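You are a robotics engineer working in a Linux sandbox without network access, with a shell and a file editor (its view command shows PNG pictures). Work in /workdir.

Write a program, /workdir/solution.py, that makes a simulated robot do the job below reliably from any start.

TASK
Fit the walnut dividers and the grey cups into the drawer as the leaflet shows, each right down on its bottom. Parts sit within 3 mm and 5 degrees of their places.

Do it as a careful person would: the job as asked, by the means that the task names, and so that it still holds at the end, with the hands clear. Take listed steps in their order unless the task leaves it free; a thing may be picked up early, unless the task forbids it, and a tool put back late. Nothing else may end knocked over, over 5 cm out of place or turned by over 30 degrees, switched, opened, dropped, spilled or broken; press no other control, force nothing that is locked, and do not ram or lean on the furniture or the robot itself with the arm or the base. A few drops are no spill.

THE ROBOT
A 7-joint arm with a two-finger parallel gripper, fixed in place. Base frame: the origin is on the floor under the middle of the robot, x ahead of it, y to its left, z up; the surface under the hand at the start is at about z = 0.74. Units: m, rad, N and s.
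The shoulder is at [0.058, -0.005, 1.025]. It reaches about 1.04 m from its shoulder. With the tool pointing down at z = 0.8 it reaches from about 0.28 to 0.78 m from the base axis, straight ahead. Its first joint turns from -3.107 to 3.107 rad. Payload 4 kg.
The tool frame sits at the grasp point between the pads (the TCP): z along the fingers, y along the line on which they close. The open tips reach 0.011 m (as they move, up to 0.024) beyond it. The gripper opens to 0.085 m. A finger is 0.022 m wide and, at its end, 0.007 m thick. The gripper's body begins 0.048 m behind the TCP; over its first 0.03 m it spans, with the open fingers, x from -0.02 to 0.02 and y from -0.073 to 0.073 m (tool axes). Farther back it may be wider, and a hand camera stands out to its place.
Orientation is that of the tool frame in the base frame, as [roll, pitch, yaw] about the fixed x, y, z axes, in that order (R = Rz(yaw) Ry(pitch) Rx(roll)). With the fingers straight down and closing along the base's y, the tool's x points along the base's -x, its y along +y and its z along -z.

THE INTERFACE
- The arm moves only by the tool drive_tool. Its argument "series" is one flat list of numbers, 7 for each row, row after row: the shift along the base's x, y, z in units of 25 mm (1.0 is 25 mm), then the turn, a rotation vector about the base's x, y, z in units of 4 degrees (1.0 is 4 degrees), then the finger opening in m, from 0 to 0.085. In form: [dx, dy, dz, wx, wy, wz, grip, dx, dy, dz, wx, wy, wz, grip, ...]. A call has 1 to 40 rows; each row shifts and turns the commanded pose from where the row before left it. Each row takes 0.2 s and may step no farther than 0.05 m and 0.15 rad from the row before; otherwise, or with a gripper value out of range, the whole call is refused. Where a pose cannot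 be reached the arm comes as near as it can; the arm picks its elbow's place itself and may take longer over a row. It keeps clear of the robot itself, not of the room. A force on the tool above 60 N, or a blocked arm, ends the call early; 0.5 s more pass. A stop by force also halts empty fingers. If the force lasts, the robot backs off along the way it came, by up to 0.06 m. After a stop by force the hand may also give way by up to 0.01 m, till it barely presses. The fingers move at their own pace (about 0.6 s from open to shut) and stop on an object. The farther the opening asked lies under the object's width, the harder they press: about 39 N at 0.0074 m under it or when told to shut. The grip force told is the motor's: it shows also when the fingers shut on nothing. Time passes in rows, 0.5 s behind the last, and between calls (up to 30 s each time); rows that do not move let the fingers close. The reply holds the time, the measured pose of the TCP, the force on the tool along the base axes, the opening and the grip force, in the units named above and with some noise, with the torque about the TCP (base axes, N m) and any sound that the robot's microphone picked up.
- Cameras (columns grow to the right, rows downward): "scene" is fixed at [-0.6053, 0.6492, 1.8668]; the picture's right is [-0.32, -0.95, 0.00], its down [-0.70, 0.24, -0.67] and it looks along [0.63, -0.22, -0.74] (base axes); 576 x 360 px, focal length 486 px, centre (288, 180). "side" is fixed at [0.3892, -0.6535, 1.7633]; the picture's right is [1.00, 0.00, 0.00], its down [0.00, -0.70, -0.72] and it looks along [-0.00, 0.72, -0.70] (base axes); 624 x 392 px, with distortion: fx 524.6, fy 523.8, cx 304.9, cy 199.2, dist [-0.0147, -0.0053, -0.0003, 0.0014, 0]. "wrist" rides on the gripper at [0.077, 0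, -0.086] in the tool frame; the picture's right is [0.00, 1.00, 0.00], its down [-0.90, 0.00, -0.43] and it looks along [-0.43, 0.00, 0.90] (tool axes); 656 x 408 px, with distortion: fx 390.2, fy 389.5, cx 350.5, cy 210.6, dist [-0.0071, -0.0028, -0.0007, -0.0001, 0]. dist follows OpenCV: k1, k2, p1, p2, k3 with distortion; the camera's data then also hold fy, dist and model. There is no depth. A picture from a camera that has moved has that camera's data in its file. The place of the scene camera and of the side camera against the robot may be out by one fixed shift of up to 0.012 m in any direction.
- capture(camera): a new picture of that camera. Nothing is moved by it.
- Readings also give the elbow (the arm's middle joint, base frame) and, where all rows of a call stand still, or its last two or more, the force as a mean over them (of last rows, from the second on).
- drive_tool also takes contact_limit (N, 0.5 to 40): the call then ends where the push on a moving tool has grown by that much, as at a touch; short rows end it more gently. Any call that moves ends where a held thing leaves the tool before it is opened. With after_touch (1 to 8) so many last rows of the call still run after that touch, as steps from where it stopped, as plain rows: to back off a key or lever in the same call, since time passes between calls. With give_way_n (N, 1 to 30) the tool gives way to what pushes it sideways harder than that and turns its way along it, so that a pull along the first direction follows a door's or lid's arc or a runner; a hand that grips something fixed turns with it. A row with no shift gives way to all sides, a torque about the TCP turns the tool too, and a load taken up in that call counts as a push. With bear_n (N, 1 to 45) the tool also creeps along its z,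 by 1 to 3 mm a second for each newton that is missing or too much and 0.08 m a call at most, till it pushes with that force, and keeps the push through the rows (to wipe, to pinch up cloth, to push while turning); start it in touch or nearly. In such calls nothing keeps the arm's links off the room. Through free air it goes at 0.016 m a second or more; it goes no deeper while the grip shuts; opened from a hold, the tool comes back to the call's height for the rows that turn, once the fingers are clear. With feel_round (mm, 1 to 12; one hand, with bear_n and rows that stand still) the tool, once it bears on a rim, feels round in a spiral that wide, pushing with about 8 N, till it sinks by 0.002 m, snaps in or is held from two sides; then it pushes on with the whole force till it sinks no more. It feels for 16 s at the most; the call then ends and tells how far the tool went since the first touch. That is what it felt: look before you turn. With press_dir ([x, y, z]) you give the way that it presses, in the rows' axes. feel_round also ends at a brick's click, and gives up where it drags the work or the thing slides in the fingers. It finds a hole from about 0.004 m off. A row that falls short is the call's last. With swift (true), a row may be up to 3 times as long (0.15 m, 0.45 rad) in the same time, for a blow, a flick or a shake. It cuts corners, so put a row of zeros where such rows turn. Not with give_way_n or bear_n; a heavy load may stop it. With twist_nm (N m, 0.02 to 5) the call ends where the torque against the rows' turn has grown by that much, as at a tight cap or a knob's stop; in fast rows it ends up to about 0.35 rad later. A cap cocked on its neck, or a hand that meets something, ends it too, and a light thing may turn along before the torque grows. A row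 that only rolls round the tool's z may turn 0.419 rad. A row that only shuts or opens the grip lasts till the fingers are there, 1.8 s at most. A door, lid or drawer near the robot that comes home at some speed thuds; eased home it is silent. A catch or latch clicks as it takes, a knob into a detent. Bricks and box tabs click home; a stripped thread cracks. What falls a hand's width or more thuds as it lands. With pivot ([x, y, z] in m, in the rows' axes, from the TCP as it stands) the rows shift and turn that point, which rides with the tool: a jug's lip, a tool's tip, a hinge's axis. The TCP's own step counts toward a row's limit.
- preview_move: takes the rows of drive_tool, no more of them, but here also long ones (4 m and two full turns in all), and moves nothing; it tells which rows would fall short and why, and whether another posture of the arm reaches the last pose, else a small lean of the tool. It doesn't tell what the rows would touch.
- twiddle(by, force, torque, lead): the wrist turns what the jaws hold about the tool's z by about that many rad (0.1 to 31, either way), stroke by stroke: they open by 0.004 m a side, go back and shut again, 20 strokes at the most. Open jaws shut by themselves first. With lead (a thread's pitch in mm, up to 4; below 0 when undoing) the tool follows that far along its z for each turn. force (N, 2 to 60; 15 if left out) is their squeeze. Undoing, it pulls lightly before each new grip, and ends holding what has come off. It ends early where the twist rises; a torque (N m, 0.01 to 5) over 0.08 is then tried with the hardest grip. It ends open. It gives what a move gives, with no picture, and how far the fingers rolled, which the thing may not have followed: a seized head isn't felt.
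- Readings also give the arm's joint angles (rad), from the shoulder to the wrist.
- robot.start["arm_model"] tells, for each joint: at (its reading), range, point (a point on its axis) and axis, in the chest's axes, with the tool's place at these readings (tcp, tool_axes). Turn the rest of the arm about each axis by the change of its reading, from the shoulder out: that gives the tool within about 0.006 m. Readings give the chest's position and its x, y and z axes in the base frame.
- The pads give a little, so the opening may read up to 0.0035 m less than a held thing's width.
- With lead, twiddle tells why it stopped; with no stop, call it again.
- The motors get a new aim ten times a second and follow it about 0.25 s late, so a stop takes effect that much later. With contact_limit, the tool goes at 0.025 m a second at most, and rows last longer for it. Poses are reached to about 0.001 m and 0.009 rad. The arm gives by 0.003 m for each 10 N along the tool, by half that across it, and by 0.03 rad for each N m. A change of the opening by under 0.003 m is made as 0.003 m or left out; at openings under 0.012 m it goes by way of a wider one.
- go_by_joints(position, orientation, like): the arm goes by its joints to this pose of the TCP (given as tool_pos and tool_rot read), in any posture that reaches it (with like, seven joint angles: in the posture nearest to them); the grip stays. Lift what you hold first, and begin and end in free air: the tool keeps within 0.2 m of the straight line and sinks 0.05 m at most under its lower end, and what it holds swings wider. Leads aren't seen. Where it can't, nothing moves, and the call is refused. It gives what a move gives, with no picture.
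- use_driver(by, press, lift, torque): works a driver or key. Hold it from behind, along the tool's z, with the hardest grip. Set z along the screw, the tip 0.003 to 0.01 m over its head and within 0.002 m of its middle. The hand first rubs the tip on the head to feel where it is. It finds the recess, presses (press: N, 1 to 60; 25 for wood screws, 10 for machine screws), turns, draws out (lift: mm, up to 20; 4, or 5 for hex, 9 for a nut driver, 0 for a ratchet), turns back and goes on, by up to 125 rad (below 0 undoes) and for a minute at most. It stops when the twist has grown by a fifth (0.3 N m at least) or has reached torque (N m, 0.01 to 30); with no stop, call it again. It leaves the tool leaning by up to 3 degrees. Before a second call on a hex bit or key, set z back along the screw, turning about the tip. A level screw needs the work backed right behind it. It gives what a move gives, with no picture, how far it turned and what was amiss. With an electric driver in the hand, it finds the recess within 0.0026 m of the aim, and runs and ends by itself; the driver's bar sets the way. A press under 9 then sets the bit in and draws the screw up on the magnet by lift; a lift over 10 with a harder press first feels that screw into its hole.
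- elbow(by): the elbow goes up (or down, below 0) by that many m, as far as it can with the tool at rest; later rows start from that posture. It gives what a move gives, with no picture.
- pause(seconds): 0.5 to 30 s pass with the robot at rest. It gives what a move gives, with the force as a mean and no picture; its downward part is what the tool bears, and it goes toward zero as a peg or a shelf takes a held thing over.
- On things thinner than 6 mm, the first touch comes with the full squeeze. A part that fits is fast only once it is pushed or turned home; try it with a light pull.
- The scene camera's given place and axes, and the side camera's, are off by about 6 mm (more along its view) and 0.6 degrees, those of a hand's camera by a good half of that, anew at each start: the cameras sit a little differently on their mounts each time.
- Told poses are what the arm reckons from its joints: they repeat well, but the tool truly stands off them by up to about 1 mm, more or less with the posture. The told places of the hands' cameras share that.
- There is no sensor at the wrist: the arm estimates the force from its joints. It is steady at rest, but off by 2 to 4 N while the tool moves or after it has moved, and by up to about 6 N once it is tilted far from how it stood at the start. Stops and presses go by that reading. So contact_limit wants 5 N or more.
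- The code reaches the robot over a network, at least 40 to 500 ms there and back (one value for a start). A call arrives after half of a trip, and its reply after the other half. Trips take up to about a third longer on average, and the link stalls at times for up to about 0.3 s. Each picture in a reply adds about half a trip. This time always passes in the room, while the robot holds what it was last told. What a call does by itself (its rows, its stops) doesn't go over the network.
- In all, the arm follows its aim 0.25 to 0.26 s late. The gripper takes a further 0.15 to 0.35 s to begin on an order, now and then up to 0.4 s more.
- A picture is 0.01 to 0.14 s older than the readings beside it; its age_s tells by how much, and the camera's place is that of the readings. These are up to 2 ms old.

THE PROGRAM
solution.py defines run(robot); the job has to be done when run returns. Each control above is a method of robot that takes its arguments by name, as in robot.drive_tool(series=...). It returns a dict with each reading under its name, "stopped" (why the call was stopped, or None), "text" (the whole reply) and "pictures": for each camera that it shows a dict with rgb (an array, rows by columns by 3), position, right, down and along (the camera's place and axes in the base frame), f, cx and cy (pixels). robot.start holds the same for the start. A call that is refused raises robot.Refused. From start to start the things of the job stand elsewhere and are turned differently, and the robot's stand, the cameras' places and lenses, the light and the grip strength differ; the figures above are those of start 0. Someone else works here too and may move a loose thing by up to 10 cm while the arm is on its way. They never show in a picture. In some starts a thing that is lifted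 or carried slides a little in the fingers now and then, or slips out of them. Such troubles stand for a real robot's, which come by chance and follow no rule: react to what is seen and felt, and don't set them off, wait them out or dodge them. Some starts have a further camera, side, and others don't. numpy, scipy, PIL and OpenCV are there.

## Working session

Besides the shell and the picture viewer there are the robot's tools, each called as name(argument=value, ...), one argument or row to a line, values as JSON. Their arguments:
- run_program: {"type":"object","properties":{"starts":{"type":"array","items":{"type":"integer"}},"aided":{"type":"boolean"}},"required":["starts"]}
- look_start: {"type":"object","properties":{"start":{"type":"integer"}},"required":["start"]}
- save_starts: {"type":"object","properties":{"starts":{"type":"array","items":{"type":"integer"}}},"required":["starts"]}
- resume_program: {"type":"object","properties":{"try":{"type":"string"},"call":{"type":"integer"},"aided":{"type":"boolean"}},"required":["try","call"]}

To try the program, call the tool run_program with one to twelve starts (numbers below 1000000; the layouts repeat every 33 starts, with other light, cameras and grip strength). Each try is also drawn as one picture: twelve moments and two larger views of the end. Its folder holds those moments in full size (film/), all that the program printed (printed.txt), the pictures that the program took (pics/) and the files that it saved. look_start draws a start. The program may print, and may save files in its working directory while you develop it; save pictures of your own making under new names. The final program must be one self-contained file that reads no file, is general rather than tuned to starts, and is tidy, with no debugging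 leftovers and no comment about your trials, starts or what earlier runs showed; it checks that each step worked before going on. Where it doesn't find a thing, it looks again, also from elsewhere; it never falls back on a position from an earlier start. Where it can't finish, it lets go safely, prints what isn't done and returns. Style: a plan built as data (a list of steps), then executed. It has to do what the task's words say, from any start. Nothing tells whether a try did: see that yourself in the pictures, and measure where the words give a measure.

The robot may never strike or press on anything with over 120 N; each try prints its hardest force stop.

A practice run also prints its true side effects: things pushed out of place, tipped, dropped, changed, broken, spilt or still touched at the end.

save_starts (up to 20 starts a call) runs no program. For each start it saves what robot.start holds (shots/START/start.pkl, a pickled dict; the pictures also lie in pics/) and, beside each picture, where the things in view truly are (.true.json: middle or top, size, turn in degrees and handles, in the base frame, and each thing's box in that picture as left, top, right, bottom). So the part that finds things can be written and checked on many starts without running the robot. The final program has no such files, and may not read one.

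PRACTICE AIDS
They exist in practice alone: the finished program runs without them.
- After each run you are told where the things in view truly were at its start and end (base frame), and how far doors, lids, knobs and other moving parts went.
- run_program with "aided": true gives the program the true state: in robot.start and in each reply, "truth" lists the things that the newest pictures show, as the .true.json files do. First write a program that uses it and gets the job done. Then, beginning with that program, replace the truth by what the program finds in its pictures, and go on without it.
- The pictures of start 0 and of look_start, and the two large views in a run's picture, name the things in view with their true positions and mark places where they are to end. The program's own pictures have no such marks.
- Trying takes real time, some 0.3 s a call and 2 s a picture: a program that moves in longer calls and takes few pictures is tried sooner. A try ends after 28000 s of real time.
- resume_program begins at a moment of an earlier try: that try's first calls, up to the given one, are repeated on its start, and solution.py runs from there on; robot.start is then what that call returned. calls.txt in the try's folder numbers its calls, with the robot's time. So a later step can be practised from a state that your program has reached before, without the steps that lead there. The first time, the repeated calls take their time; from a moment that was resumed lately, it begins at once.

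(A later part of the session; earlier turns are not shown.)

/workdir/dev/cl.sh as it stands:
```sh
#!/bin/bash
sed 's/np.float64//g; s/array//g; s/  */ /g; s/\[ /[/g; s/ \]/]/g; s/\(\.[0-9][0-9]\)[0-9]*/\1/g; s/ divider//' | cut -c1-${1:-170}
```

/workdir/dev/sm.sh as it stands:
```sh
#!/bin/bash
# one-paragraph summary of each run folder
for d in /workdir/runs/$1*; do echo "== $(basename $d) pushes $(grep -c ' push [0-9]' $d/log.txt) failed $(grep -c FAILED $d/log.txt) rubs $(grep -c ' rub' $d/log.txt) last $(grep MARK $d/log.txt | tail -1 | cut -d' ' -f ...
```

run_program(
  starts=[201,204,207,210,213,216,219,222,225,228,229,230],
)

```text
start 201: the program ran to its end; ended at 672 s after 317 calls; force stops 0; side effects: none; picture: runs/039_start201/film.png
truly, at the start (base frame, m): long divider middle [0.394, 0.583, 0.77], turned -35.0 degrees; long divider middle [0.417, 0.615, 0.77], turned -35.0 degrees; notched crossbar middle [0.083, 0.649, 0.77], turned -51.0 degrees; notched crossbar middle [0.11, 0.616, 0.77], turned -51.0 degrees; short divider middle [0.414, 0.174, 0.77], turned -6.0 degrees; short divider middle [0.459, 0.17, 0.77], turned -6.0 degrees; short divider middle [0.504, 0.165, 0.77], turned -6.0 degrees; short divider middle [0.643, 0.348, 0.77], turned -63.0 degrees; short divider middle [0.663, 0.308, 0.77], turned -63.0 degrees; short divider middle [0.683, 0.268, 0.77], turned -63.0 degrees; square cup middle [-0.012, 0.671, 0.769], turned -47.0 degrees; square cup middle [0.052, 0.729, 0.769], turned -61.0 degrees; square cup middle [0.194, 0.829, 0.769], turned 81.0 degrees; grooved drawer middle [0.297, 0.432, 0.786], turned -45.0 degrees; narrow slotted block middle [0.096, 0.633, 0.751], turned -51.0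 degrees; long slotted block middle [0.405, 0.599, 0.751], turned 55.0 degrees
truly, at the end (base frame, m): long divider middle [0.314, 0.463, 0.771], turned -45.0 degrees; long divider middle [0.265, 0.414, 0.771], turned -45.0 degrees; notched crossbar middle [0.337, 0.392, 0.771], turned -45.0 degrees; notched crossbar middle [0.383, 0.345, 0.771], turned -45.0 degrees; short divider middle [0.29, 0.438, 0.771], turned -45.0 degrees; short divider middle [0.196, 0.531, 0.771], turned -45.0 degrees; short divider middle [0.194, 0.436, 0.771], turned -45.0 degrees; short divider middle [0.245, 0.58, 0.771], turned -45.0 degrees; short divider middle [0.338, 0.487, 0.771], turned -45.0 degrees; short divider middle [0.292, 0.534, 0.771], turned -45.0 degrees; square cup middle [0.311, 0.32, 0.778], turned -135.0 degrees; square cup middle [0.409, 0.417, 0.778], turned -135.0 degrees; square cup middle [0.405, 0.322, 0.778], turned -45.0 degrees; grooved drawer middle [0.297, 0.432, 0.786], turned -45.0 degrees; wide slotted block middle [0.458, 0.17, 0.751], turned -5.0 degrees; wide slotted block middle [0.663, 0.308, 0.751], turned -63.0 degrees

start 204: the program ran to its end; ended at 576 s after 307 calls; force stops 0; side effects: none; picture: runs/039_start204/film.png
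truly, at the start (base frame, m): long divider middle [0.537, 0.374, 0.77], turned -51.0 degrees; long divider middle [0.568, 0.399, 0.77], turned -51.0 degrees; notched crossbar middle [0.112, 0.54, 0.77], turned -34.0 degrees; notched crossbar middle [0.147, 0.517, 0.77], turned -34.0 degrees; short divider middle [0.51, 0.096, 0.77], turned -12.0 degrees; short divider middle [0.554, 0.087, 0.77], turned -12.0 degrees; short divider middle [0.598, 0.078, 0.77], turned -12.0 degrees; short divider middle [0.62, 0.186, 0.77], turned -50.0 degrees; short divider middle [0.649, 0.152, 0.77], turned -50.0 degrees; short divider middle [0.678, 0.117, 0.77], turned -50.0 degrees; square cup middle [-0.039, 0.524, 0.769], turned -139.0 degrees; square cup middle [-0.03, 0.645, 0.769], turned 178.0 degrees; square cup middle [0.077, 0.771, 0.769], turned 109.0 degrees; narrow slotted block middle [0.13, 0.528, 0.751], turned -34.0 degrees; grooved drawer middle [0.332, 0.326, 0.786], turned -45.0 degrees
truly, at the end (base frame, m): long divider middle [0.349, 0.357, 0.771], turned -45.0 degrees; long divider middle [0.301, 0.308, 0.771], turned -45.0 degrees; notched crossbar middle [0.372, 0.286, 0.771], turned -45.0 degrees; notched crossbar middle [0.418, 0.239, 0.771], turned -45.0 degrees; short divider middle [0.325, 0.333, 0.771], turned -45.0 degrees; short divider middle [0.374, 0.382, 0.771], turned -45.0 degrees; short divider middle [0.281, 0.475, 0.771], turned -45.0 degrees; short divider middle [0.232, 0.426, 0.771], turned -45.0 degrees; short divider middle [0.23, 0.33, 0.771], turned -45.0 degrees; short divider middle [0.327, 0.428, 0.771], turned -45.0 degrees; square cup middle [0.347, 0.214, 0.778], turned 136.0 degrees; square cup middle [0.445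, 0.312, 0.778], turned 135.0 degrees; square cup middle [0.442, 0.215, 0.778], turned -45.0 degrees; grooved drawer middle [0.332, 0.326, 0.786], turned -45.0 degrees; wide slotted block middle [0.552, 0.088, 0.751], turned -11.0 degrees; long slotted block middle [0.552, 0.386, 0.751], turned 39.0 degrees

start 207: the program ran to its end; ended at 703 s after 334 calls; force stops 0; side effects: none; picture: runs/039_start207/film.png
truly, at the start (base frame, m): long divider middle [0.597, -0.076, 0.77], turned -102.0 degrees; long divider middle [0.636, -0.084, 0.77], turned -102.0 degrees; notched crossbar middle [0.569, 0.224, 0.77], turned -106.0 degrees; notched crossbar middle [0.558, 0.184, 0.77], turned -106.0 degrees; short divider middle [0.339, -0.413, 0.77], turned -68.0 degrees; short divider middle [0.356, -0.454, 0.77], turned -68.0 degrees; short divider middle [0.373, -0.496, 0.77], turned -68.0 degrees; short divider middle [0.472, -0.442, 0.77], turned -81.0 degrees; short divider middle [0.479, -0.486, 0.77], turned -81.0 degrees; short divider middle [0.486, -0.531, 0.77], turned -81.0 degrees; square cup middle [0.37, 0.21, 0.769], turned 171.0 degrees; square cup middle [0.322, 0.327, 0.769], turned 121.0 degrees; square cup middle [0.653, 0.345, 0.769], turned -105.0 degrees; grooved drawer middle [0.415, -0.105, 0.786], turned -90.0 degrees; long slotted block middle [0.617, -0.08, 0.751], turned -12.0 degrees; narrow slotted block middle [0.563, 0.204, 0.751], turned -106.0 degrees
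truly, at the end (base frame, m): long divider middle [0.45, -0.095, 0.771], turned -90.0 degrees; long divider middle [0.381, -0.095, 0.771], turned -90.0 degrees; notched crossbar middle [0.415, -0.161, 0.771], turned -90.0 degrees; notched crossbar middle [0.415, -0.227, 0.771], turned -90.0 degrees; short divider middle [0.415, -0.095, 0.771], turned -90.0 degrees; short divider middle [0.415, 0.037, 0.771], turned -90.0 degrees; short divider middle [0.485, -0.029, 0.771], turned -90.0 degrees; short divider middle [0.346, -0.029, 0.771], turned -90.0 degrees; short divider middle [0.484, -0.095, 0.771], turned -90.0 degrees; short divider middle [0.484, 0.037, 0.771], turned -90.0 degrees; square cup middle [0.483, -0.194, 0.778], turned 91.0 degrees; square cup middle [0.346, -0.194, 0.778], turned 89.0 degrees; square cup middle [0.415, -0.26, 0.778], turned 89.0 degrees; grooved drawer middle [0.415, -0.105, 0.786], turned -90.0 degrees; wide slotted block middle [0.356, -0.454, 0.751], turned -67.0 degrees; wide slotted block middle [0.479, -0.486, 0.751], turned -81.0 degrees

start 210: the program ran to its end; ended at 560 s after 300 calls; force stops 0; side effects: none; picture: runs/039_start210/film.png
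truly, at the start (base frame, m): long divider middle [0.599, 0.074, 0.77], turned -101.0 degrees; long divider middle [0.638, 0.067, 0.77], turned -101.0 degrees; notched crossbar middle [0.494, 0.34, 0.77], turned -96.0 degrees; notched crossbar middle [0.49, 0.298, 0.77], turned -96.0 degrees; short divider middle [0.416, -0.224, 0.77], turned -88.0 degrees; short divider middle [0.417, -0.269, 0.77], turned -88.0 degrees; short divider middle [0.419, -0.313, 0.77], turned -88.0 degrees; short divider middle [0.507, -0.256, 0.77], turned -56.0 degrees; short divider middle [0.532, -0.293, 0.77], turned -56.0 degrees; short divider middle [0.557, -0.33, 0.77], turned -56.0 degrees; square cup middle [0.336, 0.398, 0.769], turned -172.0 degrees; square cup middle [0.62, 0.544, 0.769], turned 0.0 degrees; square cup middle [0.457, 0.428, 0.769], turned -144.0 degrees; narrow slotted block middle [0.492, 0.319, 0.751], turned -96.0 degrees; grooved drawer middle [0.415, 0.045, 0.786], turned -90.0 degrees; long slotted block middle [0.619, 0.071, 0.751], turned -11.0 degrees
truly, at the end (base frame, m): long divider middle [0.45, 0.055, 0.771], turned -90.0 degrees; long divider middle [0.381, 0.055, 0.771], turned -90.0 degrees; notched crossbar middle [0.415, -0.011, 0.771], turned -90.0 degrees; notched crossbar middle [0.415, -0.077, 0.771], turned -90.0 degrees; short divider middle [0.415, 0.055, 0.771], turned -90.0 degrees; short divider middle [0.415, 0.187, 0.771], turned -90.0 degrees; short divider middle [0.346, 0.121, 0.771], turned -90.0 degrees; short divider middle [0.484, 0.055, 0.771], turned -90.0 degrees; short divider middle [0.484, 0.121, 0.771], turned -90.0 degrees; short divider middle [0.484, 0.187, 0.771], turned -90.0 degrees; square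 cup middle [0.346, -0.044, 0.778], turned 90.0 degrees; square cup middle [0.416, -0.11, 0.778], turned -178.0 degrees; square cup middle [0.485, -0.043, 0.778], turned 180.0 degrees; grooved drawer middle [0.415, 0.045, 0.786], turned -90.0 degrees; wide slotted block middle [0.417, -0.269, 0.751], turned -88.0 degrees; wide slotted block middle [0.531, -0.292, 0.751], turned -56.0 degrees

start 213: the program ran to its end; ended at 836 s after 398 calls; force stops 0; side effects: none; picture: runs/039_start213/film.png
truly, at the start (base frame, m): long divider middle [0.559, -0.366, 0.77], turned -143.0 degrees; long divider middle [0.583, -0.398, 0.77], turned -143.0 degrees; notched crossbar middle [0.69, -0.07, 0.77], turned -120.0 degrees; notched crossbar middle [0.669, -0.106, 0.77], turned -120.0 degrees; short divider middle [0.178, -0.477, 0.77], turned -126.0 degrees; short divider middle [0.151, -0.514, 0.77], turned -126.0 degrees; short divider middle [0.125, -0.55, 0.77], turned -126.0 degrees; short divider middle [0.308, -0.574, 0.77], turned -111.0 degrees; short divider middle [0.292, -0.616, 0.77], turned -111.0 degrees; short divider middle [0.276, -0.658, 0.77], turned -111.0 degrees; square cup middle [0.607, 0.072, 0.769], turned 55.0 degrees; square cup middle [0.746, 0.05, 0.769], turned 20.0 degrees; square cup middle [0.921, -0.061, 0.769], turned 64.0 degrees; grooved drawer middle [0.396, -0.261, 0.786], turned -135.0 degrees; wide slotted block middle [0.151, -0.514, 0.751], turned -126.0 degrees; wide slotted block middle [0.292, -0.616, 0.751], turned -111.0 degrees
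truly, at the end (base frame, m): long divider middle [0.427, -0.279, 0.771], turned -135.0 degrees; long divider middle [0.378, -0.23, 0.771], turned -135.0 degrees; notched crossbar middle [0.356, -0.301, 0.771], turned -135.0 degrees; notched crossbar middle [0.31, -0.348, 0.771], turned -135.0 degrees; short divider middle [0.403, -0.255, 0.771], turned -135.0 degrees; short divider middle [0.496, -0.161, 0.771], turned -135.0 degrees; short divider middle [0.4, -0.159, 0.771], turned -135.0 degrees; short divider middle [0.452, -0.304, 0.771], turned -134.0 degrees; short divider middle [0.499, -0.257, 0.771], turned -135.0 degrees; short divider middle [0.545, -0.21, 0.771], turned 45.0 degrees; square cup middle [0.284, -0.276, 0.778], turned 44.0 degrees; square cup middle [0.382, -0.373, 0.778], turned -46.0 degrees; square cup middle [0.286, -0.37, 0.778], turned -44.0 degrees; grooved drawer middle [0.396, -0.261, 0.786], turned -135.0 degrees; wide slotted block middle [0.152, -0.513, 0.751], turned -126.0 degrees; wide slotted block middle [0.292, -0.618, 0.751], turned -111.0 degrees

start 216: the program ran to its end; ended at 606 s after 302 calls; force stops 0; side effects: none; picture: runs/039_start216/film.png
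truly, at the start (base frame, m): long divider middle [0.577, 0.019, 0.77], turned -92.0 degrees; long divider middle [0.617, 0.018, 0.77], turned -92.0 degrees; notched crossbar middle [0.501, 0.445, 0.77], turned -78.0 degrees; notched crossbar middle [0.51, 0.404, 0.77], turned -78.0 degrees; short divider middle [0.328, -0.159, 0.77], turned -56.0 degrees; short divider middle [0.354, -0.196, 0.77], turned -56.0 degrees; short divider middle [0.379, -0.233, 0.77], turned -56.0 degrees; short divider middle [0.505, -0.143, 0.77], turned -104.0 degrees; short divider middle [0.494, -0.187, 0.77], turned -104.0 degrees; short divider middle [0.483, -0.231, 0.77], turned -104.0 degrees; square cup middle [0.292, 0.627, 0.769], turned 110.0 degrees; square cup middle [0.552, 0.525, 0.769], turned -70.0 degrees; square cup middle [0.387, 0.63, 0.769], turned 25.0 degrees; wide slotted block middle [0.494, -0.187, 0.751], turned -104.0 degrees; wide slotted block middle [0.354, -0.196, 0.751], turned -56.0 degrees; grooved drawer middle [0.415, 0.145, 0.786], turned -90.0 degrees
truly, at the end (base frame, m): long divider middle [0.449, 0.155, 0.771], turned -90.0 degrees; long divider middle [0.38, 0.155, 0.771], turned -90.0 degrees; notched crossbar middle [0.415, 0.089, 0.771], turned -90.0 degrees; notched crossbar middle [0.415, 0.023, 0.771], turned -90.0 degrees; short divider middle [0.415, 0.287, 0.771], turned -90.0 degrees; short divider middle [0.484, 0.221, 0.771], turned -90.0 degrees; short divider middle [0.483, 0.287, 0.771], turned -90.0 degrees; short divider middle [0.415, 0.155, 0.771], turned -90.0 degrees; short divider middle [0.346, 0.221, 0.771], turned -90.0 degrees; short divider middle [0.484, 0.155, 0.771], turned -90.0 degrees; square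 cup middle [0.345, 0.056, 0.778], turned 0.0 degrees; square cup middle [0.484, 0.058, 0.778], turned -90.0 degrees; square cup middle [0.414, -0.01, 0.778], turned -90.0 degrees; grooved drawer middle [0.415, 0.145, 0.786], turned -90.0 degrees; long slotted block middle [0.595, 0.019, 0.751], turned -2.0 degrees; wide slotted block middle [0.494, -0.186, 0.751], turned -104.0 degrees

start 219: the program ran to its end; ended at 617 s after 304 calls; force stops 0; side effects: none; picture: runs/039_start219/film.png
truly, at the start (base frame, m): long divider middle [0.614, 0.191, 0.77], turned -97.0 degrees; long divider middle [0.654, 0.186, 0.77], turned -97.0 degrees; notched crossbar middle [0.486, 0.516, 0.77], turned -104.0 degrees; notched crossbar middle [0.476, 0.475, 0.77], turned -104.0 degrees; short divider middle [0.398, -0.07, 0.77], turned -97.0 degrees; short divider middle [0.392, -0.115, 0.77], turned -97.0 degrees; short divider middle [0.386, -0.159, 0.77], turned -97.0 degrees; short divider middle [0.491, -0.131, 0.77], turned -91.0 degrees; short divider middle [0.491, -0.176, 0.77], turned -91.0 degrees; short divider middle [0.49, -0.221, 0.77], turned -91.0 degrees; square cup middle [0.324, 0.661, 0.769], turned 96.0 degrees; square cup middle [0.323, 0.526, 0.769], turned -26.0 degrees; square cup middle [0.616, 0.654, 0.769], turned -87.0 degrees; wide slotted block middle [0.491, -0.176, 0.751], turned -91.0 degrees; wide slotted block middle [0.392, -0.115, 0.751], turned -97.0 degrees
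truly, at the end (base frame, m): long divider middle [0.45, 0.205, 0.771], turned -90.0 degrees; long divider middle [0.38, 0.205, 0.771], turned -90.0 degrees; notched crossbar middle [0.415, 0.139, 0.771], turned -90.0 degrees; notched crossbar middle [0.415, 0.073, 0.771], turned -90.0 degrees; short divider middle [0.484, 0.337, 0.771], turned -90.0 degrees; short divider middle [0.414, 0.205, 0.771], turned -90.0 degrees; short divider middle [0.415, 0.336, 0.771], turned -90.0 degrees; short divider middle [0.346, 0.271, 0.771], turned -90.0 degrees; short divider middle [0.485, 0.205, 0.771], turned -90.0 degrees; short divider middle [0.484, 0.271, 0.771], turned -90.0 degrees; square cup middle [0.484, 0.106, 0.778], turned 0.0 degrees; square cup middle [0.346, 0.106, 0.778], turned -90.0 degrees; square cup middle [0.414, 0.041, 0.778], turned 91.0 degrees; grooved drawer middle [0.415, 0.195, 0.786], turned -90.0 degrees; wide slotted block middle [0.392, -0.115, 0.751], turned -98.0 degrees; wide slotted block middle [0.49, -0.176, 0.751], turned -90.0 degrees

start 222: the program ran to its end; ended at 579 s after 310 calls; force stops 0; side effects: none; picture: runs/039_start222/film.png
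truly, at the start (base frame, m): long divider middle [0.46, 0.471, 0.77], turned -32.0 degrees; long divider middle [0.481, 0.505, 0.77], turned -32.0 degrees; notched crossbar middle [0.08, 0.57, 0.77], turned -51.0 degrees; notched crossbar middle [0.107, 0.538, 0.77], turned -51.0 degrees; short divider middle [0.496, 0.144, 0.77], turned -71.0 degrees; short divider middle [0.511, 0.102, 0.77], turned -71.0 degrees; short divider middle [0.526, 0.06, 0.77], turned -71.0 degrees; short divider middle [0.58, 0.235, 0.77], turned -46.0 degrees; short divider middle [0.612, 0.202, 0.77], turned -46.0 degrees; short divider middle [0.643, 0.17, 0.77], turned -46.0 degrees; square cup middle [-0.06, 0.607, 0.769], turned 84.0 degrees; square cup middle [0.113, 0.711, 0.769], turned -78.0 degrees; square cup middle [0.031, 0.8, 0.769], turned -155.0 degrees; wide slotted block middle [0.511, 0.102, 0.751], turned -71.0 degrees; wide slotted block middle [0.612, 0.202, 0.751], turned -46.0 degrees; grooved drawer middle [0.296, 0.361, 0.786], turned -45.0 degrees
truly, at the end (base frame, m): long divider middle [0.314, 0.392, 0.771], turned -45.0 degrees; long divider middle [0.266, 0.344, 0.771], turned -45.0 degrees; notched crossbar middle [0.336, 0.321, 0.771], turned -45.0 degrees; notched crossbar middle [0.383, 0.274, 0.771], turned -45.0 degrees; short divider middle [0.29, 0.368, 0.771], turned -45.0 degrees; short divider middle [0.196, 0.461, 0.771], turned -45.0 degrees; short divider middle [0.194, 0.366, 0.771], turned -45.0 degrees; short divider middle [0.339, 0.417, 0.771], turned -45.0 degrees; short divider middle [0.292, 0.464, 0.771], turned -45.0 degrees; short divider middle [0.246, 0.51, 0.771], turned -45.0 degrees; square cup middle [0.311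, 0.249, 0.778], turned 45.0 degrees; square cup middle [0.408, 0.348, 0.778], turned -135.0 degrees; square cup middle [0.407, 0.251, 0.778], turned 45.0 degrees; grooved drawer middle [0.297, 0.361, 0.786], turned -45.0 degrees; wide slotted block middle [0.511, 0.102, 0.751], turned -71.0 degrees; wide slotted block middle [0.611, 0.203, 0.751], turned -46.0 degrees

start 225: the program ran to its end; ended at 601 s after 315 calls; force stops 0; side effects: none; picture: runs/039_start225/film.png
truly, at the start (base frame, m): long divider middle [0.449, 0.433, 0.77], turned -45.0 degrees; long divider middle [0.478, 0.462, 0.77], turned -45.0 degrees; notched crossbar middle [0.151, 0.687, 0.77], turned -40.0 degrees; notched crossbar middle [0.183, 0.66, 0.77], turned -40.0 degrees; short divider middle [0.428, 0.122, 0.77], turned -64.0 degrees; short divider middle [0.447, 0.082, 0.77], turned -64.0 degrees; short divider middle [0.467, 0.042, 0.77], turned -64.0 degrees; short divider middle [0.572, 0.225, 0.77], turned -64.0 degrees; short divider middle [0.591, 0.185, 0.77], turned -64.0 degrees; short divider middle [0.611, 0.144, 0.77], turned -64.0 degrees; square cup middle [-0.024, 0.559, 0.769], turned 16.0 degrees; square cup middle [-0.088, 0.683, 0.769], turned 145.0 degrees; square cup middle [0.042, 0.699, 0.769], turned -23.0 degrees; grooved drawer middle [0.296, 0.361, 0.786], turned -45.0 degrees
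truly, at the end (base frame, m): long divider middle [0.314, 0.392, 0.771], turned -45.0 degrees; long divider middle [0.265, 0.343, 0.771], turned -45.0 degrees; notched crossbar middle [0.336, 0.321, 0.771], turned -45.0 degrees; notched crossbar middle [0.383, 0.274, 0.771], turned -45.0 degrees; short divider middle [0.245, 0.51, 0.771], turned -45.0 degrees; short divider middle [0.289, 0.368, 0.771], turned -45.0 degrees; short divider middle [0.196, 0.461, 0.771], turned -45.0 degrees; short divider middle [0.194, 0.366, 0.771], turned -45.0 degrees; short divider middle [0.339, 0.417, 0.771], turned -45.0 degrees; short divider middle [0.292, 0.463, 0.771], turned -45.0 degrees; square cup middle [0.31, 0.25, 0.778], turned -44.0 degrees; square cup middle [0.407, 0.251, 0.778], turned -44.0 degrees; square cup middle [0.408, 0.347, 0.778], turned -44.0 degrees; grooved drawer middle [0.296, 0.361, 0.786], turned -45.0 degrees; wide slotted block middle [0.447, 0.082, 0.751], turned -64.0 degrees; wide slotted block middle [0.591, 0.184, 0.751], turned -65.0 degrees

start 228: the program ran to its end; ended at 766 s after 344 calls; force stops 0; side effects: none; picture: runs/039_start228/film.png
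truly, at the start (base frame, m): long divider middle [0.486, 0.512, 0.77], turned -44.0 degrees; long divider middle [0.514, 0.541, 0.77], turned -44.0 degrees; notched crossbar middle [0.165, 0.682, 0.77], turned -19.0 degrees; notched crossbar middle [0.205, 0.668, 0.77], turned -19.0 degrees; short divider middle [0.433, 0.114, 0.77], turned -38.0 degrees; short divider middle [0.469, 0.086, 0.77], turned -38.0 degrees; short divider middle [0.504, 0.058, 0.77], turned -38.0 degrees; short divider middle [0.547, 0.249, 0.77], turned -45.0 degrees; short divider middle [0.579, 0.218, 0.77], turned -45.0 degrees; short divider middle [0.611, 0.186, 0.77], turned -45.0 degrees; square cup middle [0.026, 0.509, 0.769], turned -49.0 degrees; square cup middle [-0.021, 0.708, 0.769], turned -44.0 degrees; square cup middle [0.031, 0.772, 0.769], turned -129.0 degrees; wide slotted block middle [0.469, 0.086, 0.751], turned -38.0 degrees; wide slotted block middle [0.579, 0.218, 0.751], turned -45.0 degrees; grooved drawer middle [0.332, 0.396, 0.786], turned -45.0 degrees
truly, at the end (base frame, m): long divider middle [0.349, 0.428, 0.771], turned -45.0 degrees; long divider middle [0.301, 0.379, 0.771], turned -45.0 degrees; notched crossbar middle [0.372, 0.357, 0.771], turned -45.0 degrees; notched crossbar middle [0.419, 0.31, 0.771], turned -45.0 degrees; short divider middle [0.325, 0.404, 0.771], turned -45.0 degrees; short divider middle [0.232, 0.497, 0.771], turned -45.0 degrees; short divider middle [0.23, 0.401, 0.771], turned -45.0 degrees; short divider middle [0.281, 0.546, 0.771], turned -45.0 degrees; short divider middle [0.374, 0.453, 0.771], turned -45.0 degrees; short divider middle [0.327, 0.499, 0.771], turned -45.0 degrees; square cup middle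 [0.347, 0.284, 0.778], turned -137.0 degrees; square cup middle [0.444, 0.383, 0.778], turned -135.0 degrees; square cup middle [0.441, 0.287, 0.778], turned 135.0 degrees; grooved drawer middle [0.332, 0.396, 0.786], turned -45.0 degrees; wide slotted block middle [0.579, 0.217, 0.751], turned -45.0 degrees; wide slotted block middle [0.468, 0.087, 0.751], turned -38.0 degrees

start 229: the program ran to its end; ended at 692 s after 318 calls; force stops 0; side effects: none; picture: runs/039_start229/film.png
truly, at the start (base frame, m): long divider middle [0.612, -0.141, 0.77], turned -94.0 degrees; long divider middle [0.652, -0.144, 0.77], turned -94.0 degrees; notched crossbar middle [0.525, 0.228, 0.77], turned -85.0 degrees; notched crossbar middle [0.529, 0.186, 0.77], turned -85.0 degrees; short divider middle [0.378, -0.365, 0.77], turned -77.0 degrees; short divider middle [0.388, -0.408, 0.77], turned -77.0 degrees; short divider middle [0.399, -0.452, 0.77], turned -77.0 degrees; short divider middle [0.573, -0.399, 0.77], turned -88.0 degrees; short divider middle [0.574, -0.444, 0.77], turned -88.0 degrees; short divider middle [0.576, -0.489, 0.77], turned -88.0 degrees; square cup middle [0.324, 0.205, 0.769], turned 11.0 degrees; square cup middle [0.372, 0.345, 0.769], turned 163.0 degrees; square cup middle [0.56, 0.352, 0.769], turned 80.0 degrees; grooved drawer middle [0.415, -0.105, 0.786], turned -90.0 degrees; long slotted block middle [0.632, -0.142, 0.751], turned -4.0 degrees; narrow slotted block middle [0.527, 0.207, 0.751], turned -85.0 degrees
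truly, at the end (base frame, m): long divider middle [0.449, -0.095, 0.771], turned -90.0 degrees; long divider middle [0.38, -0.095, 0.771], turned -90.0 degrees; notched crossbar middle [0.415, -0.161, 0.771], turned -90.0 degrees; notched crossbar middle [0.415, -0.227, 0.771], turned -90.0 degrees; short divider middle [0.484, 0.037, 0.771], turned -90.0 degrees; short divider middle [0.414, -0.095, 0.771], turned -90.0 degrees; short divider middle [0.415, 0.037, 0.771], turned -90.0 degrees; short divider middle [0.345, -0.029, 0.771], turned -90.0 degrees; short divider middle [0.484, -0.095, 0.771], turned -90.0 degrees; short divider middle [0.484, -0.029, 0.771], turned -90.0 degrees; square cup middle [0.347, -0.195, 0.778], turned 0.0 degrees; square cup middle [0.485, -0.195, 0.778], turned 90.0 degrees; square cup middle [0.414, -0.26, 0.778], turned 0.0 degrees; grooved drawer middle [0.415, -0.105, 0.786], turned -90.0 degrees; wide slotted block middle [0.388, -0.408, 0.751], turned -76.0 degrees; wide slotted block middle [0.574, -0.442, 0.751], turned -88.0 degrees

start 230: the program ran to its end; ended at 669 s after 353 calls; force stops 0; side effects: none; picture: runs/039_start230/film.png
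truly, at the start (base frame, m): long divider middle [0.555, 0.481, 0.77], turned -37.0 degrees; long divider middle [0.579, 0.513, 0.77], turned -37.0 degrees; notched crossbar middle [0.166, 0.648, 0.77], turned -55.0 degrees; notched crossbar middle [0.19, 0.613, 0.77], turned -55.0 degrees; short divider middle [0.567, 0.112, 0.77], turned -21.0 degrees; short divider middle [0.609, 0.096, 0.77], turned -21.0 degrees; short divider middle [0.651, 0.079, 0.77], turned -21.0 degrees; short divider middle [0.659, 0.204, 0.77], turned -35.0 degrees; short divider middle [0.696, 0.178, 0.77], turned -35.0 degrees; short divider middle [0.733, 0.152, 0.77], turned -35.0 degrees; square cup middle [0.024, 0.659, 0.769], turned 132.0 degrees; square cup middle [0.081, 0.818, 0.769], turned 133.0 degrees; square cup middle [0.169, 0.768, 0.769], turned -138.0 degrees; narrow slotted block middle [0.178, 0.63, 0.751], turned -55.0 degrees
truly, at the end (base frame, m): long divider middle [0.421, 0.428, 0.771], turned -45.0 degrees; long divider middle [0.371, 0.379, 0.771], turned -45.0 degrees; notched crossbar middle [0.443, 0.357, 0.771], turned -45.0 degrees; notched crossbar middle [0.489, 0.31, 0.771], turned -45.0 degrees; short divider middle [0.396, 0.403, 0.771], turned -45.0 degrees; short divider middle [0.302, 0.496, 0.771], turned -45.0 degrees; short divider middle [0.445, 0.452, 0.771], turned -45.0 degrees; short divider middle [0.3, 0.401, 0.771], turned -45.0 degrees; short divider middle [0.399, 0.499, 0.771], turned -45.0 degrees; short divider middle [0.352, 0.546, 0.771], turned -45.0 degrees; square cup middle [0.417, 0.285, 0.778], turned 45.0 degrees; square cup middle [0.512, 0.287, 0.778], turned -45.0 degrees; square cup middle [0.515, 0.382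, 0.778], turned -137.0 degrees; grooved drawer middle [0.403, 0.397, 0.786], turned -45.0 degrees; wide slotted block middle [0.609, 0.096, 0.751], turned -21.0 degrees; wide slotted block middle [0.697, 0.178, 0.751], turned -35.0 degrees
```

```bash
cd /workdir/dev; python3 ds.py 039 900; ./sm.sh 039 130 0; ls ../runs/039_start213; cat ../runs/039_*/printed.txt | head
```

```text
== 039_start201
== 039_start204
== 039_start207
    #265 m11 SLIP
== 039_start210
== 039_start213
    #229 m9 SLIP L0.72(101,209,4 e-1 ) w64:35/53 [#280 the arm was stopped on its way: row 1 row 1: joint 6 at its ] p0=-1 L0.76(101,208,3 e-1 ) w64:35/55 p0=0
== 039_start216
== 039_start219
== 039_start222
== 039_start225
== 039_start228
    [#133 the crossbar has moved in the fingers] p0=-1
== 039_start229
== 039_start230
    [#224 the short divider does not go in] p0=-5 [#302 the cup does not sit in the fingers as it was taken] p0=-0
== 039_start201 pushes 22 failed 0 rubs 0 last MARK 12 surveys 13 
== 039_start204 pushes 22 failed 0 rubs 0 last MARK 12 surveys 13 
== 039_start207 pushes 22 failed 0 rubs 0 last MARK 12 surveys 13 2 
== 039_start210 pushes 22 failed 0 rubs 0 last MARK 12 surveys 13 
== 039_start213 pushes 23 failed 1 rubs 0 last MARK 12 surveys 13 3 
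== 039_start216 pushes 22 failed 0 rubs 0 last MARK 12 surveys 13 
== 039_start219 pushes 22 failed 0 rubs 0 last MARK 12 surveys 13 
== 039_start222 pushes 22 failed 0 rubs 0 last MARK 12 surveys 13 
== 039_start225 pushes 22 failed 0 rubs 0 last MARK 12 surveys 13 
== 039_start228 pushes 23 failed 0 rubs 0 last MARK 12 surveys 13 
== 039_start229 pushes 22 failed 0 rubs 0 last MARK 12 surveys 13 
== 039_start230 pushes 24 failed 1 rubs 0 last MARK 12 surveys 13 
calls.txt
film
film.png
log.txt
marks.pkl
pics
printed.txt
rec.pkl
solution.py
```

```bash
cd /workdir/dev; sed -n '/MARK 9/,/MARK 10/p' ../runs/039_start213/log.txt | ./cl.sh 220; echo; sed -n '/MARK 9 /,/MARK 10/p' ../runs/039_start230/log.txt | ./cl.sh 220;  sed -n '/MARK 11 /,/MARK 12/p' ../runs/039_start230/log.txt | ./cl.sh 220
```

```text
#222 p52 MARK 9 call 222 t 451.5
#224 p53 PICK short tilt 0.09 roll 51.27 seen 0.85 103 [-0.4 -0.95 -0.13 -0.02 -0.02 -0.36] 
#227 p53 shut 6.1 [0.19 -0.02 -0.61 -0.01 0.25 -0.2] [-0.5 -0.2 1.5] 42.3
#229 p53 !! drive_tool stopped in row 11: the held thing left the tool ['heard: thud']
#229 p53 TROUBLE the arm was stopped on its way: stopped in row 11: the held thing left the tool; the commanded pose 
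#233 p54 drawer 0.87 [402.03 -255.47 739.69 -0.73 -0.47 -2358.01]
#251 p63 spot cup 0.48 [-373.45 -82.51]
#251 p63 spot cup 0.51 [-502.73 229.97]
#251 p63 spot cup 0.52 [-456.5 27.11]
#251 p63 survey 3 4 [('cu', -457, 27), ('cu', -503, 230), ('cu', -373, -83)]
#255 p65 fallen short 0.84 176 [380.16] [101.51 211.54 3.11 60.04 82.24 83.34]
#265 p68 fallen short 0.72 280 [292.69] [100.98 209.4 3.78 80.51 -54.38 -55.25]
#265 p68 LOCATED short 0.72 
#265 p68 refit 0.91 955 [0.84 -0.02 0.03]
#265 p68 refit 0.93 254 [0.16 0.2 0.11]
#265 p68 refit 0.76 32 [0.69 2.03 0.41]
#265 p68 refit 0.0 0 [-0. 0. 0.]
#265 p68 RIGHT 8 ((2.73), (64.5), ([0.27, 0.51, -0.82]), ([0.47, 0.64, -0.6]), ([316.33, -1.38, 8.27]))
#268 p68 shut 64.9 [-0.65 -0.46 -0.13 -0.06 0.06 -0.13] [0.2 -0.4 1.] 43.3
#280 p68 TROUBLE the arm was stopped on its way: row 1 (row 1: joint 6 at its end (1 is at the shoulder); short by 0.
#283 p69 settle 0.96 [0.11 -2.84 0.29 -1.36 -0.34 -0.75]
#286 p69 !! drive_tool stopped in row 16: the force on the tool changed by as much as was asked []
#286 p69 put down 0 -0.66 0.0 [0.4 0.6 2.5]
#300 p72 fallen short 0.76 268 [315.6] [101.39 208.15 3.33 60.08 82.57 85.3]
#300 p72 LOCATED short 0.76 
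#300 p72 refit 0.93 1058 [-0.2 -0.23 -0.05]
#300 p72 refit 0.83 315 [-0.25 -0.56 -0.11]
#300 p72 refit 0.73 47 [0.6 7.42 2.22]
#300 p72 refit 0.0 0 [-0. 0. 0.]
#300 p72 RIGHT 8 ((2.76), (64.5), ([0.27, 0.51, -0.82]), ([-0.29, -0.76, -0.58]), ([375.5 , 196.07, 7.73]))
#303 p72 shut 64.9 [-0.41 -0.24 -0.08 -0.09 0.01 -0.03] [1.2 -0.3 0.2] 43.6
#306 p73 settle 0.93 [0.03 -0.5 -0.69 -0.08 -0.38 -2.02]
#309 p73 !! drive_tool stopped in row 16: the force on the tool changed by as much as was asked []
#309 p73 put down 0 0.11 0.0 [-0.1 -0.3 5.6]
#315 p74 PICK short tilt 0.0 roll 51.22 seen 0.78 94 [-1.25 0.01 -0.06 -0. -0.01 -0.73] 
#318 p74 shut 6.1 [-0.05 -0.67 -0.01 -0.02 0.02 0.07] [0.8 0.5 0.7] 42.0
#321 p75 hand 0.96 [-0.18 0.01 -3.83 -0.01 -0.16 -0.33]
#321 p75 drawer 0.86 [0.5 -0.06 0.64 -0.04 0.08 -0.1] ends [95.83 95.84] 
#323 p75 settle [-0.31 0.13 64.29 0.25 0.03 0.07]
#324 p75 push 68.0 [-0.6 -0.] True [-0.65 0.26 51.39 0.13 0.03 0.19] [0.8 0.3 3.1]
#325 p76 follow 0.91 0.8 0.88 -0.27
#325 p76 drawer 0.8 [-0.24 0.36 -0.28 -0.05 0.06 0.11] ends [60.37 59.44] 
#326 p76 push 52.5 [0. 0.] True [-0.38 0.03 36.19 0.18 0.77 0.08] [-0.7 0.5 2.4]
#327 p77 follow 0.9 -0.01 0.87 -0.15
#327 p77 drawer 0.82 [0.05 -0.06 0.12 -0.06 -0.01 0.03] ends [45.11 44.26] 
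#328 p77 !! drive_tool stopped in row 21: the force on the tool changed by as much as was asked []
#328 p77 sink [0. 0.] False [-0.3 0.57 0.36 0.24 0.54 -0.07] [0.8 1. 3.1]
#332 p77 !! drive_tool stopped in row 18: the force on the tool changed by as much as was asked []
#332 p77 PRESS 0 True -0.28 [-0.5 1. 2.1] 
#333 p77 MARK 10 call 333 t 703.7

#252 p56 MARK 9 call 252 t 474.4
#254 p57 PICK short tilt 0.07 roll 41.41 seen 0.74 98 [0.41 -0.04 -0.04 0.03 -0.04 0.74] 
#257 p57 shut 6.0 [0.36 0.18 -0.66 0.23 -0.18 0.03] [-0.6 -0.5 1.4] 28.7
#260 p58 hand 0.91 [-0.28 0.02 -0.05 -0.03 0.25 0.02]
#260 p58 drawer 0.91 [-0.21 0.11 0.27 0.07 -0.02 -0.06] ends [98.01 98.14] 
#262 p58 settle [-0.21 0.22 63.8 0.15 -0.09 0.28]
#263 p58 push 68.0 [-0.6 -0.] True [-0.39 -0.02 54.7 0.09 -0.09 0.28] [-1.3 -0.4 1.4]
#264 p59 follow 1.0 0.25 1.0 -0.39
#264 p59 drawer 0.88 [0.12 -0.02 0.08 0. 0.01 -0.02] ends [63.29 63.12] 
#265 p59 push 52.5 [0. 0.] True [0.08 0.08 38.92 0.08 0.15 0.3] [-2.6 0.2 0.6]
#266 p60 follow 1.0 0.28 1.0 -0.51
#266 p60 drawer 0.85 [0.04 -0.12 0.09 0.03 0.02 -0.02] ends [47.67 47.19] 
#267 p60 sink [0. 0.] True [0.59 0.24 0.05 0.05 0.29 -0.14] [-0.7 -0.6 5.6]
#271 p60 !! drive_tool stopped in row 16: the force on the tool changed by as much as was asked []
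#271 p60 PRESS 0 True 0.12 [-0.7 0. 1.3] 
#272 p60 MARK 10 call 272 t 513.2
#294 p64 MARK 11 call 294 t 554.3
#296 p65 PICK cup tilt 13.82 roll -38.17 seen 0.53 351 [1.67 0.91 -0.14 -0.13 0.01 -1.85] 
#299 p65 shut 56.8 [0.55 0.12 0.37 0.06 0.2 -0.08] [-1.1 -0.1 -1.1] 17.4
#302 p66 hand 0.29 [-0.71 0.5 0.26 0.01 0.24 -0.07]
#302 p66 TROUBLE the cup does not sit in the fingers as it was taken
#305 p67 settle 0.37 [-1.21 0.26 -1.66 0.51 0.43 0.06]
#308 p67 !! drive_tool stopped in row 16: the force on the tool changed by as much as was asked []
#308 p67 put down 0 -0.1 0.0 [-2.1 0.5 -0.5]
#312 p68 PICK cup tilt 14.0 roll -40.06 seen 0.56 383 [-3.26 0.14 -0.8 -0.03 -0.07 -0.15] 
#315 p68 shut 57.2 [-0.36 -0.23 -0.11 -0.23 -0.09 0.29] [-2.1 0.3 -0.5] 17.5
#318 p69 hand 0.55 [-0.73 0.08 -1.26 0.02 -0.08 0.07]
#318 p69 drawer 0.88 [-0. -0.1 0.28 0.1 0.01 -0.05] ends [97.71 97.58] 
#320 p69 settle [-0.46 -0.5 63.96 -0.15 0.12 0.03]
#321 p69 push 68.0 [0. 0.] True [-0.02 -0.51 54.86 -0.15 0.12 0.03] [-0.1 1. 1.1]
#322 p70 follow 0.51 -1.43 0.49 0.71
#322 p70 drawer 0.89 [0.06 -0.28 -0.21 -0.03 -0.01 0.04] ends [62.71 64.01] 
#323 p70 push 52.5 [0. 0.] True [0.38 0.12 38.87 -0.23 -1.3 -0.03] [-1.3 1.8 -1.1]
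#324 p71 follow 0.52 0.22 0.53 0.11
#324 p71 drawer 0.88 [-0.18 0.42 0.06 -0.04 -0.03 -0.07] ends [46.83 47.9] 
#325 p71 sink [0. 0.] True [0.4 0. 12.01 -0.08 -1.05 0.06] [0.2 0.1 0.7]
#329 p71 !! drive_tool stopped in row 21: the force on the tool changed by as much as was asked []
#329 p71 PRESS 0 True 1.78 [-0.6 -1.1 -0.3] 
#330 p71 MARK 12 call 330 t 623.4
```

```bash
cd /workdir/dev; sed -n '/MARK 11 /,/MARK 12/p' ../runs/039_start207/log.txt | ./cl.sh 200; echo; sed -n '/MARK 3 /,/MARK 4/p' ../runs/039_start228/log.txt | ./cl.sh 200
```

```text
#259 p59 MARK 11 call 259 t 555.2
#261 p60 PICK cup tilt 0.34 roll -43.71 seen 0.75 368 [0.57 -2.18 -0.19 -0.09 -0.06 0.25] 
#264 p60 shut 57.1 [-0. 0.28 0.17 0.07 0.1 -0.2] [-0.1 0. 0.] 17.5
#265 p60 !! drive_tool stopped in row 8: the held thing left the tool []
#265 p60 TROUBLE the cup did not come up: stopped in row 8: the held thing left the tool; the commanded pose is now t
#269 p61 drawer 0.93 [414.94 -95.01 739.54 -0.14 0.35 -1571.73]
#291 p70 spot cup 0.65 [-297.98 -51.79]
#291 p70 spot cup 0.76 [-439.98 237.64]
#291 p70 survey 2 4 [('cu', -440, 238), ('cu', -298, -52)]
#293 p71 PICK cup tilt 0.18 roll 39.02 seen 0.71 369 [-0.69 0.45 -0.65 -0.01 0.03 -0.58] 
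#296 p71 shut 56.8 [0.07 0.35 0.08 -0.11 0.02 0.06] [0.4 1. 1.5] 17.5
#299 p72 hand 0.6 [-0.15 0.07 -3.23 0.07 0.28 -0.06]
#299 p72 drawer 0.88 [0.16 -0.33 -0.43 -0.02 0.04 0.05] ends [95.9 96.01] 
#301 p72 settle [-0.51 0.07 63.99 -0.31 -0.15 -0.06]
#302 p72 push 68.0 [0. 0.] True [0.2 0.09 52.19 -0.19 -0.15 -0.06] [1. 0. 0.7]
#303 p73 follow 0.58 0.42 0.6 -0.29
#303 p73 drawer 0.89 [-0. 0.49 0.27 0.07 0.03 -0.] ends [60.82 60.56] 
#304 p73 push 52.5 [0. 0.] True [0.23 -0.47 36.93 -0.37 0.23 -0.06] [1.5 0.6 1.3]
#305 p74 follow 0.64 -0.04 0.64 -0.06
#305 p74 drawer 0.87 [0.08 -0.19 -0.03 -0.01 0.06 -0.05] ends [45.52 45.33] 
#306 p74 sink [0. 0.] True [-1. 0.12 9.06 -0.14 0.65 -0.01] [0. -0.2 0.4]
#310 p74 !! drive_tool stopped in row 18: the force on the tool changed by as much as was asked []
#310 p74 PRESS 0 True 1.14 [0.6 1.1 2.8] 
#311 p74 MARK 12 call 311 t 655.2

#117 p28 MARK 3 call 117 t 266.1
#123 p30 PICK crossbar tilt 0.19 roll -10.44 seen 0.92 314 [0.56 0.32 -0.12 0.15 -0.01 0.] 
#126 p30 shut 6.1 [0.23 -0.03 0.48 0.1 0.18 -0.03] [-0.6 -1.7 2.4] 26.7
#129 p31 hand 0.94 [-0. -0.01 -1.59 0. 0.02 0.06]
#129 p31 drawer 0.86 [-0.5 -0.33 -0.5 -0.01 0.05 -0.1] ends [99.67 99.3] 
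#131 p31 settle [0.26 -0.41 65.19 -0.02 0.05 0.19]
#132 p31 push 68.0 [0. 0.] True [0. 0.28 50.79 0.05 -0.01 0.3] [-2.9 -1.3 1.6]
#133 p32 follow 0.98 2.75 0.98 -3.69
#133 p32 TROUBLE the crossbar has moved in the fingers
#139 p33 !! drive_tool stopped in row 16: the force on the tool changed by as much as was asked []
#139 p33 put down 0 -0.99 3.69 [-1. -1.5 3.5]
#145 p35 PICK crossbar tilt 0.0 roll -10.49 seen 0.87 314 [0.05 0.16 -0.03 0.03 0.01 0.14] 
#148 p35 shut 6.1 [-0.25 0.22 -0.4 -0.18 0.13 -0.08] [-2. -0.2 1.2] 26.9
#151 p36 hand 0.92 [-0. 0.09 -2.04 -0. 0. -0.]
#151 p36 drawer 0.87 [0.76 0.17 0.43 0.02 -0.05 0.02] ends [99.32 99.41] 
#153 p36 settle [-0.39 0.23 65.33 -0.21 0.02 -0.13]
#154 p36 push 68.0 [0. 0.] True [-0.13 0.02 50.73 -0.21 0.02 0.27] [-1.5 -0.2 1.2]
#155 p37 follow 0.94 -1.47 0.94 0.5
#155 p37 drawer 0.88 [-0.22 -0.05 0.04 -0.04 0.06 0.09] ends [56.68 61.8] 
#156 p37 push 30.5 [0. 0.] True [0.66 0.02 13. 0.06 -1.39 0.24] [-1.1 -0.9 1.5]
#157 p38 follow 0.96 0.21 1.0 -0.28
#157 p38 drawer 0.7 [0.01 0.08 0.3 0.05 0.05 -0.01] ends [19.41 23.58] 
#158 p38 !! drive_tool stopped in row 12: the force on the tool changed by as much as was asked []
#158 p38 sink [0. 0.] False [1.11 -0.19 0.5 0.01 -1.34 0.25] [-1.5 0.2 2.7]
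#162 p38 !! drive_tool stopped in row 16: the force on the tool changed by as much as was asked []
#162 p38 PRESS 0 True -0.16 [0.6 0.1 2.4] 
#163 p38 MARK 4 call 163 t 363.0
```

```bash
cd /workdir/dev; awk '{n=substr($1,2)+0; if(n>=205 && n<=252) print}' ../runs/039_start230/log.txt | ./cl.sh 200; sed -n '268,281p' ../runs/039_start213/calls.txt | cut -c1-260
```

```text
#205 p47 !! drive_tool stopped in row 19: the force on the tool changed by as much as was asked []
#205 p47 sink [0. 0.] False [0.14 -0.2 -0.01 0.13 0.31 -0.12] [-1.5 0. 0.6]
#209 p47 !! drive_tool stopped in row 17: the force on the tool changed by as much as was asked []
#209 p47 PRESS 0 True 0.22 [0.2 1.9 1.5] 
#210 p47 MARK 8 call 210 t 398.7
#212 p48 PICK short tilt 0.08 roll 38.18 seen 0.84 96 [0.66 -0.36 -0.1 -0.02 -0.04 1.35] 
#215 p48 shut 6.0 [-0.08 -0.45 -0.07 -0.03 -0.01 0.06] [0.7 0.8 0.2] 28.4
#218 p49 hand 0.96 [-0.33 0.09 -0.08 -0.01 0.45 0.03]
#218 p49 drawer 0.88 [-0.21 -0.12 -0.05 -0.04 -0.04 -0.07] ends [98.58 98.32] 
#220 p49 settle [-0.53 0.28 63.9 0.05 0.28 -0.08]
#221 p49 push 68.0 [-0.6 -0.] True [-0.63 0.27 54.5 0.05 0.28 -0.08] [-1.3 0.4 0.4]
#222 p50 follow 0.95 0.28 0.94 -0.48
#222 p50 drawer 0.86 [0.28 -0.08 -0.11 -0.05 0.02 0.05] ends [63.32 62.68] 
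#223 p50 push 52.5 [0. 0.] True [-0.13 -0.12 38.61 0.11 0.54 -0.13] [-1.3 0.3 -0.7]
#224 p51 follow 0.97 6.78 0.9 -0.56
#224 p51 drawer 0.84 [-0.2 0.06 -0.03 -0.04 0.03 0.03] ends [51.41 43.2] 
#224 p51 FAILED 52.5 swivel 7.06 held up -1.0
#224 p51 TROUBLE the short does not go in
#230 p52 put down 0 -4.74 8.15 [-2.7 0.8 3.6]
#234 p53 PICK short tilt 0.0 roll 39.59 seen 0.89 96 [1.43 0.07 -0.09 -0.02 -0.04 0.65] 
#237 p53 shut 6.0 [-0.06 0.54 0.72 -0.16 0.24 0.2] [-0.8 1.9 -0.2] 28.6
#240 p54 hand 0.97 [-0.19 -0.04 -0.84 -0.01 0.3 0.]
#240 p54 drawer 0.87 [0.33 -0.4 0.15 0.03 -0.13 -0.1] ends [98.98 98.93] 
#242 p54 settle [-0.69 0.34 64.6 0.12 0.17 0.2]
#243 p54 push 68.0 [-0.6 -0.] True [-0.75 0.49 54.2 0.12 0.29 0.2] [-0.2 1.4 0.8]
#244 p55 follow 0.97 0.66 0.97 -0.71
#244 p55 drawer 0.84 [-0.15 0.29 -0.01 -0.01 0.06 0.11] ends [63.25 62.18] 
#245 p55 push 52.5 [0. 0.] True [-0.31 0.48 39.03 0.13 0.89 0.08] [-1.3 0. 0.3]
#246 p56 follow 0.97 -0.04 0.97 -0.21
#246 p56 drawer 0.85 [0.06 0.15 -0.23 -0.08 0.04 0.05] ends [48.01 47.05] 
#247 p56 !! drive_tool stopped in row 19: the force on the tool changed by as much as was asked []
#247 p56 sink [0. 0.] False [0.06 -0.03 0.56 -0.2 0.53 -0.08] [-1. 0.4 1.1]
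#251 p56 !! drive_tool stopped in row 17: the force on the tool changed by as much as was asked []
#251 p56 PRESS 0 True 0.72 [-0.9 2.2 2.] 
#252 p56 MARK 9 call 252 t 474.4
268 559.1 s drive_tool
269 561.5 s drive_tool
270 563.4 s drive_tool
271 565.5 s go_by_joints
272 572.9 s drive_tool
273 574.3 s elbow
274 575.2 s drive_tool
275 576.2 s elbow
276 577.2 s drive_tool
277 578.2 s elbow
278 579.1 s drive_tool
279 580.1 s elbow
280 581.0 s drive_tool
281 582.0 s drive_tool
```

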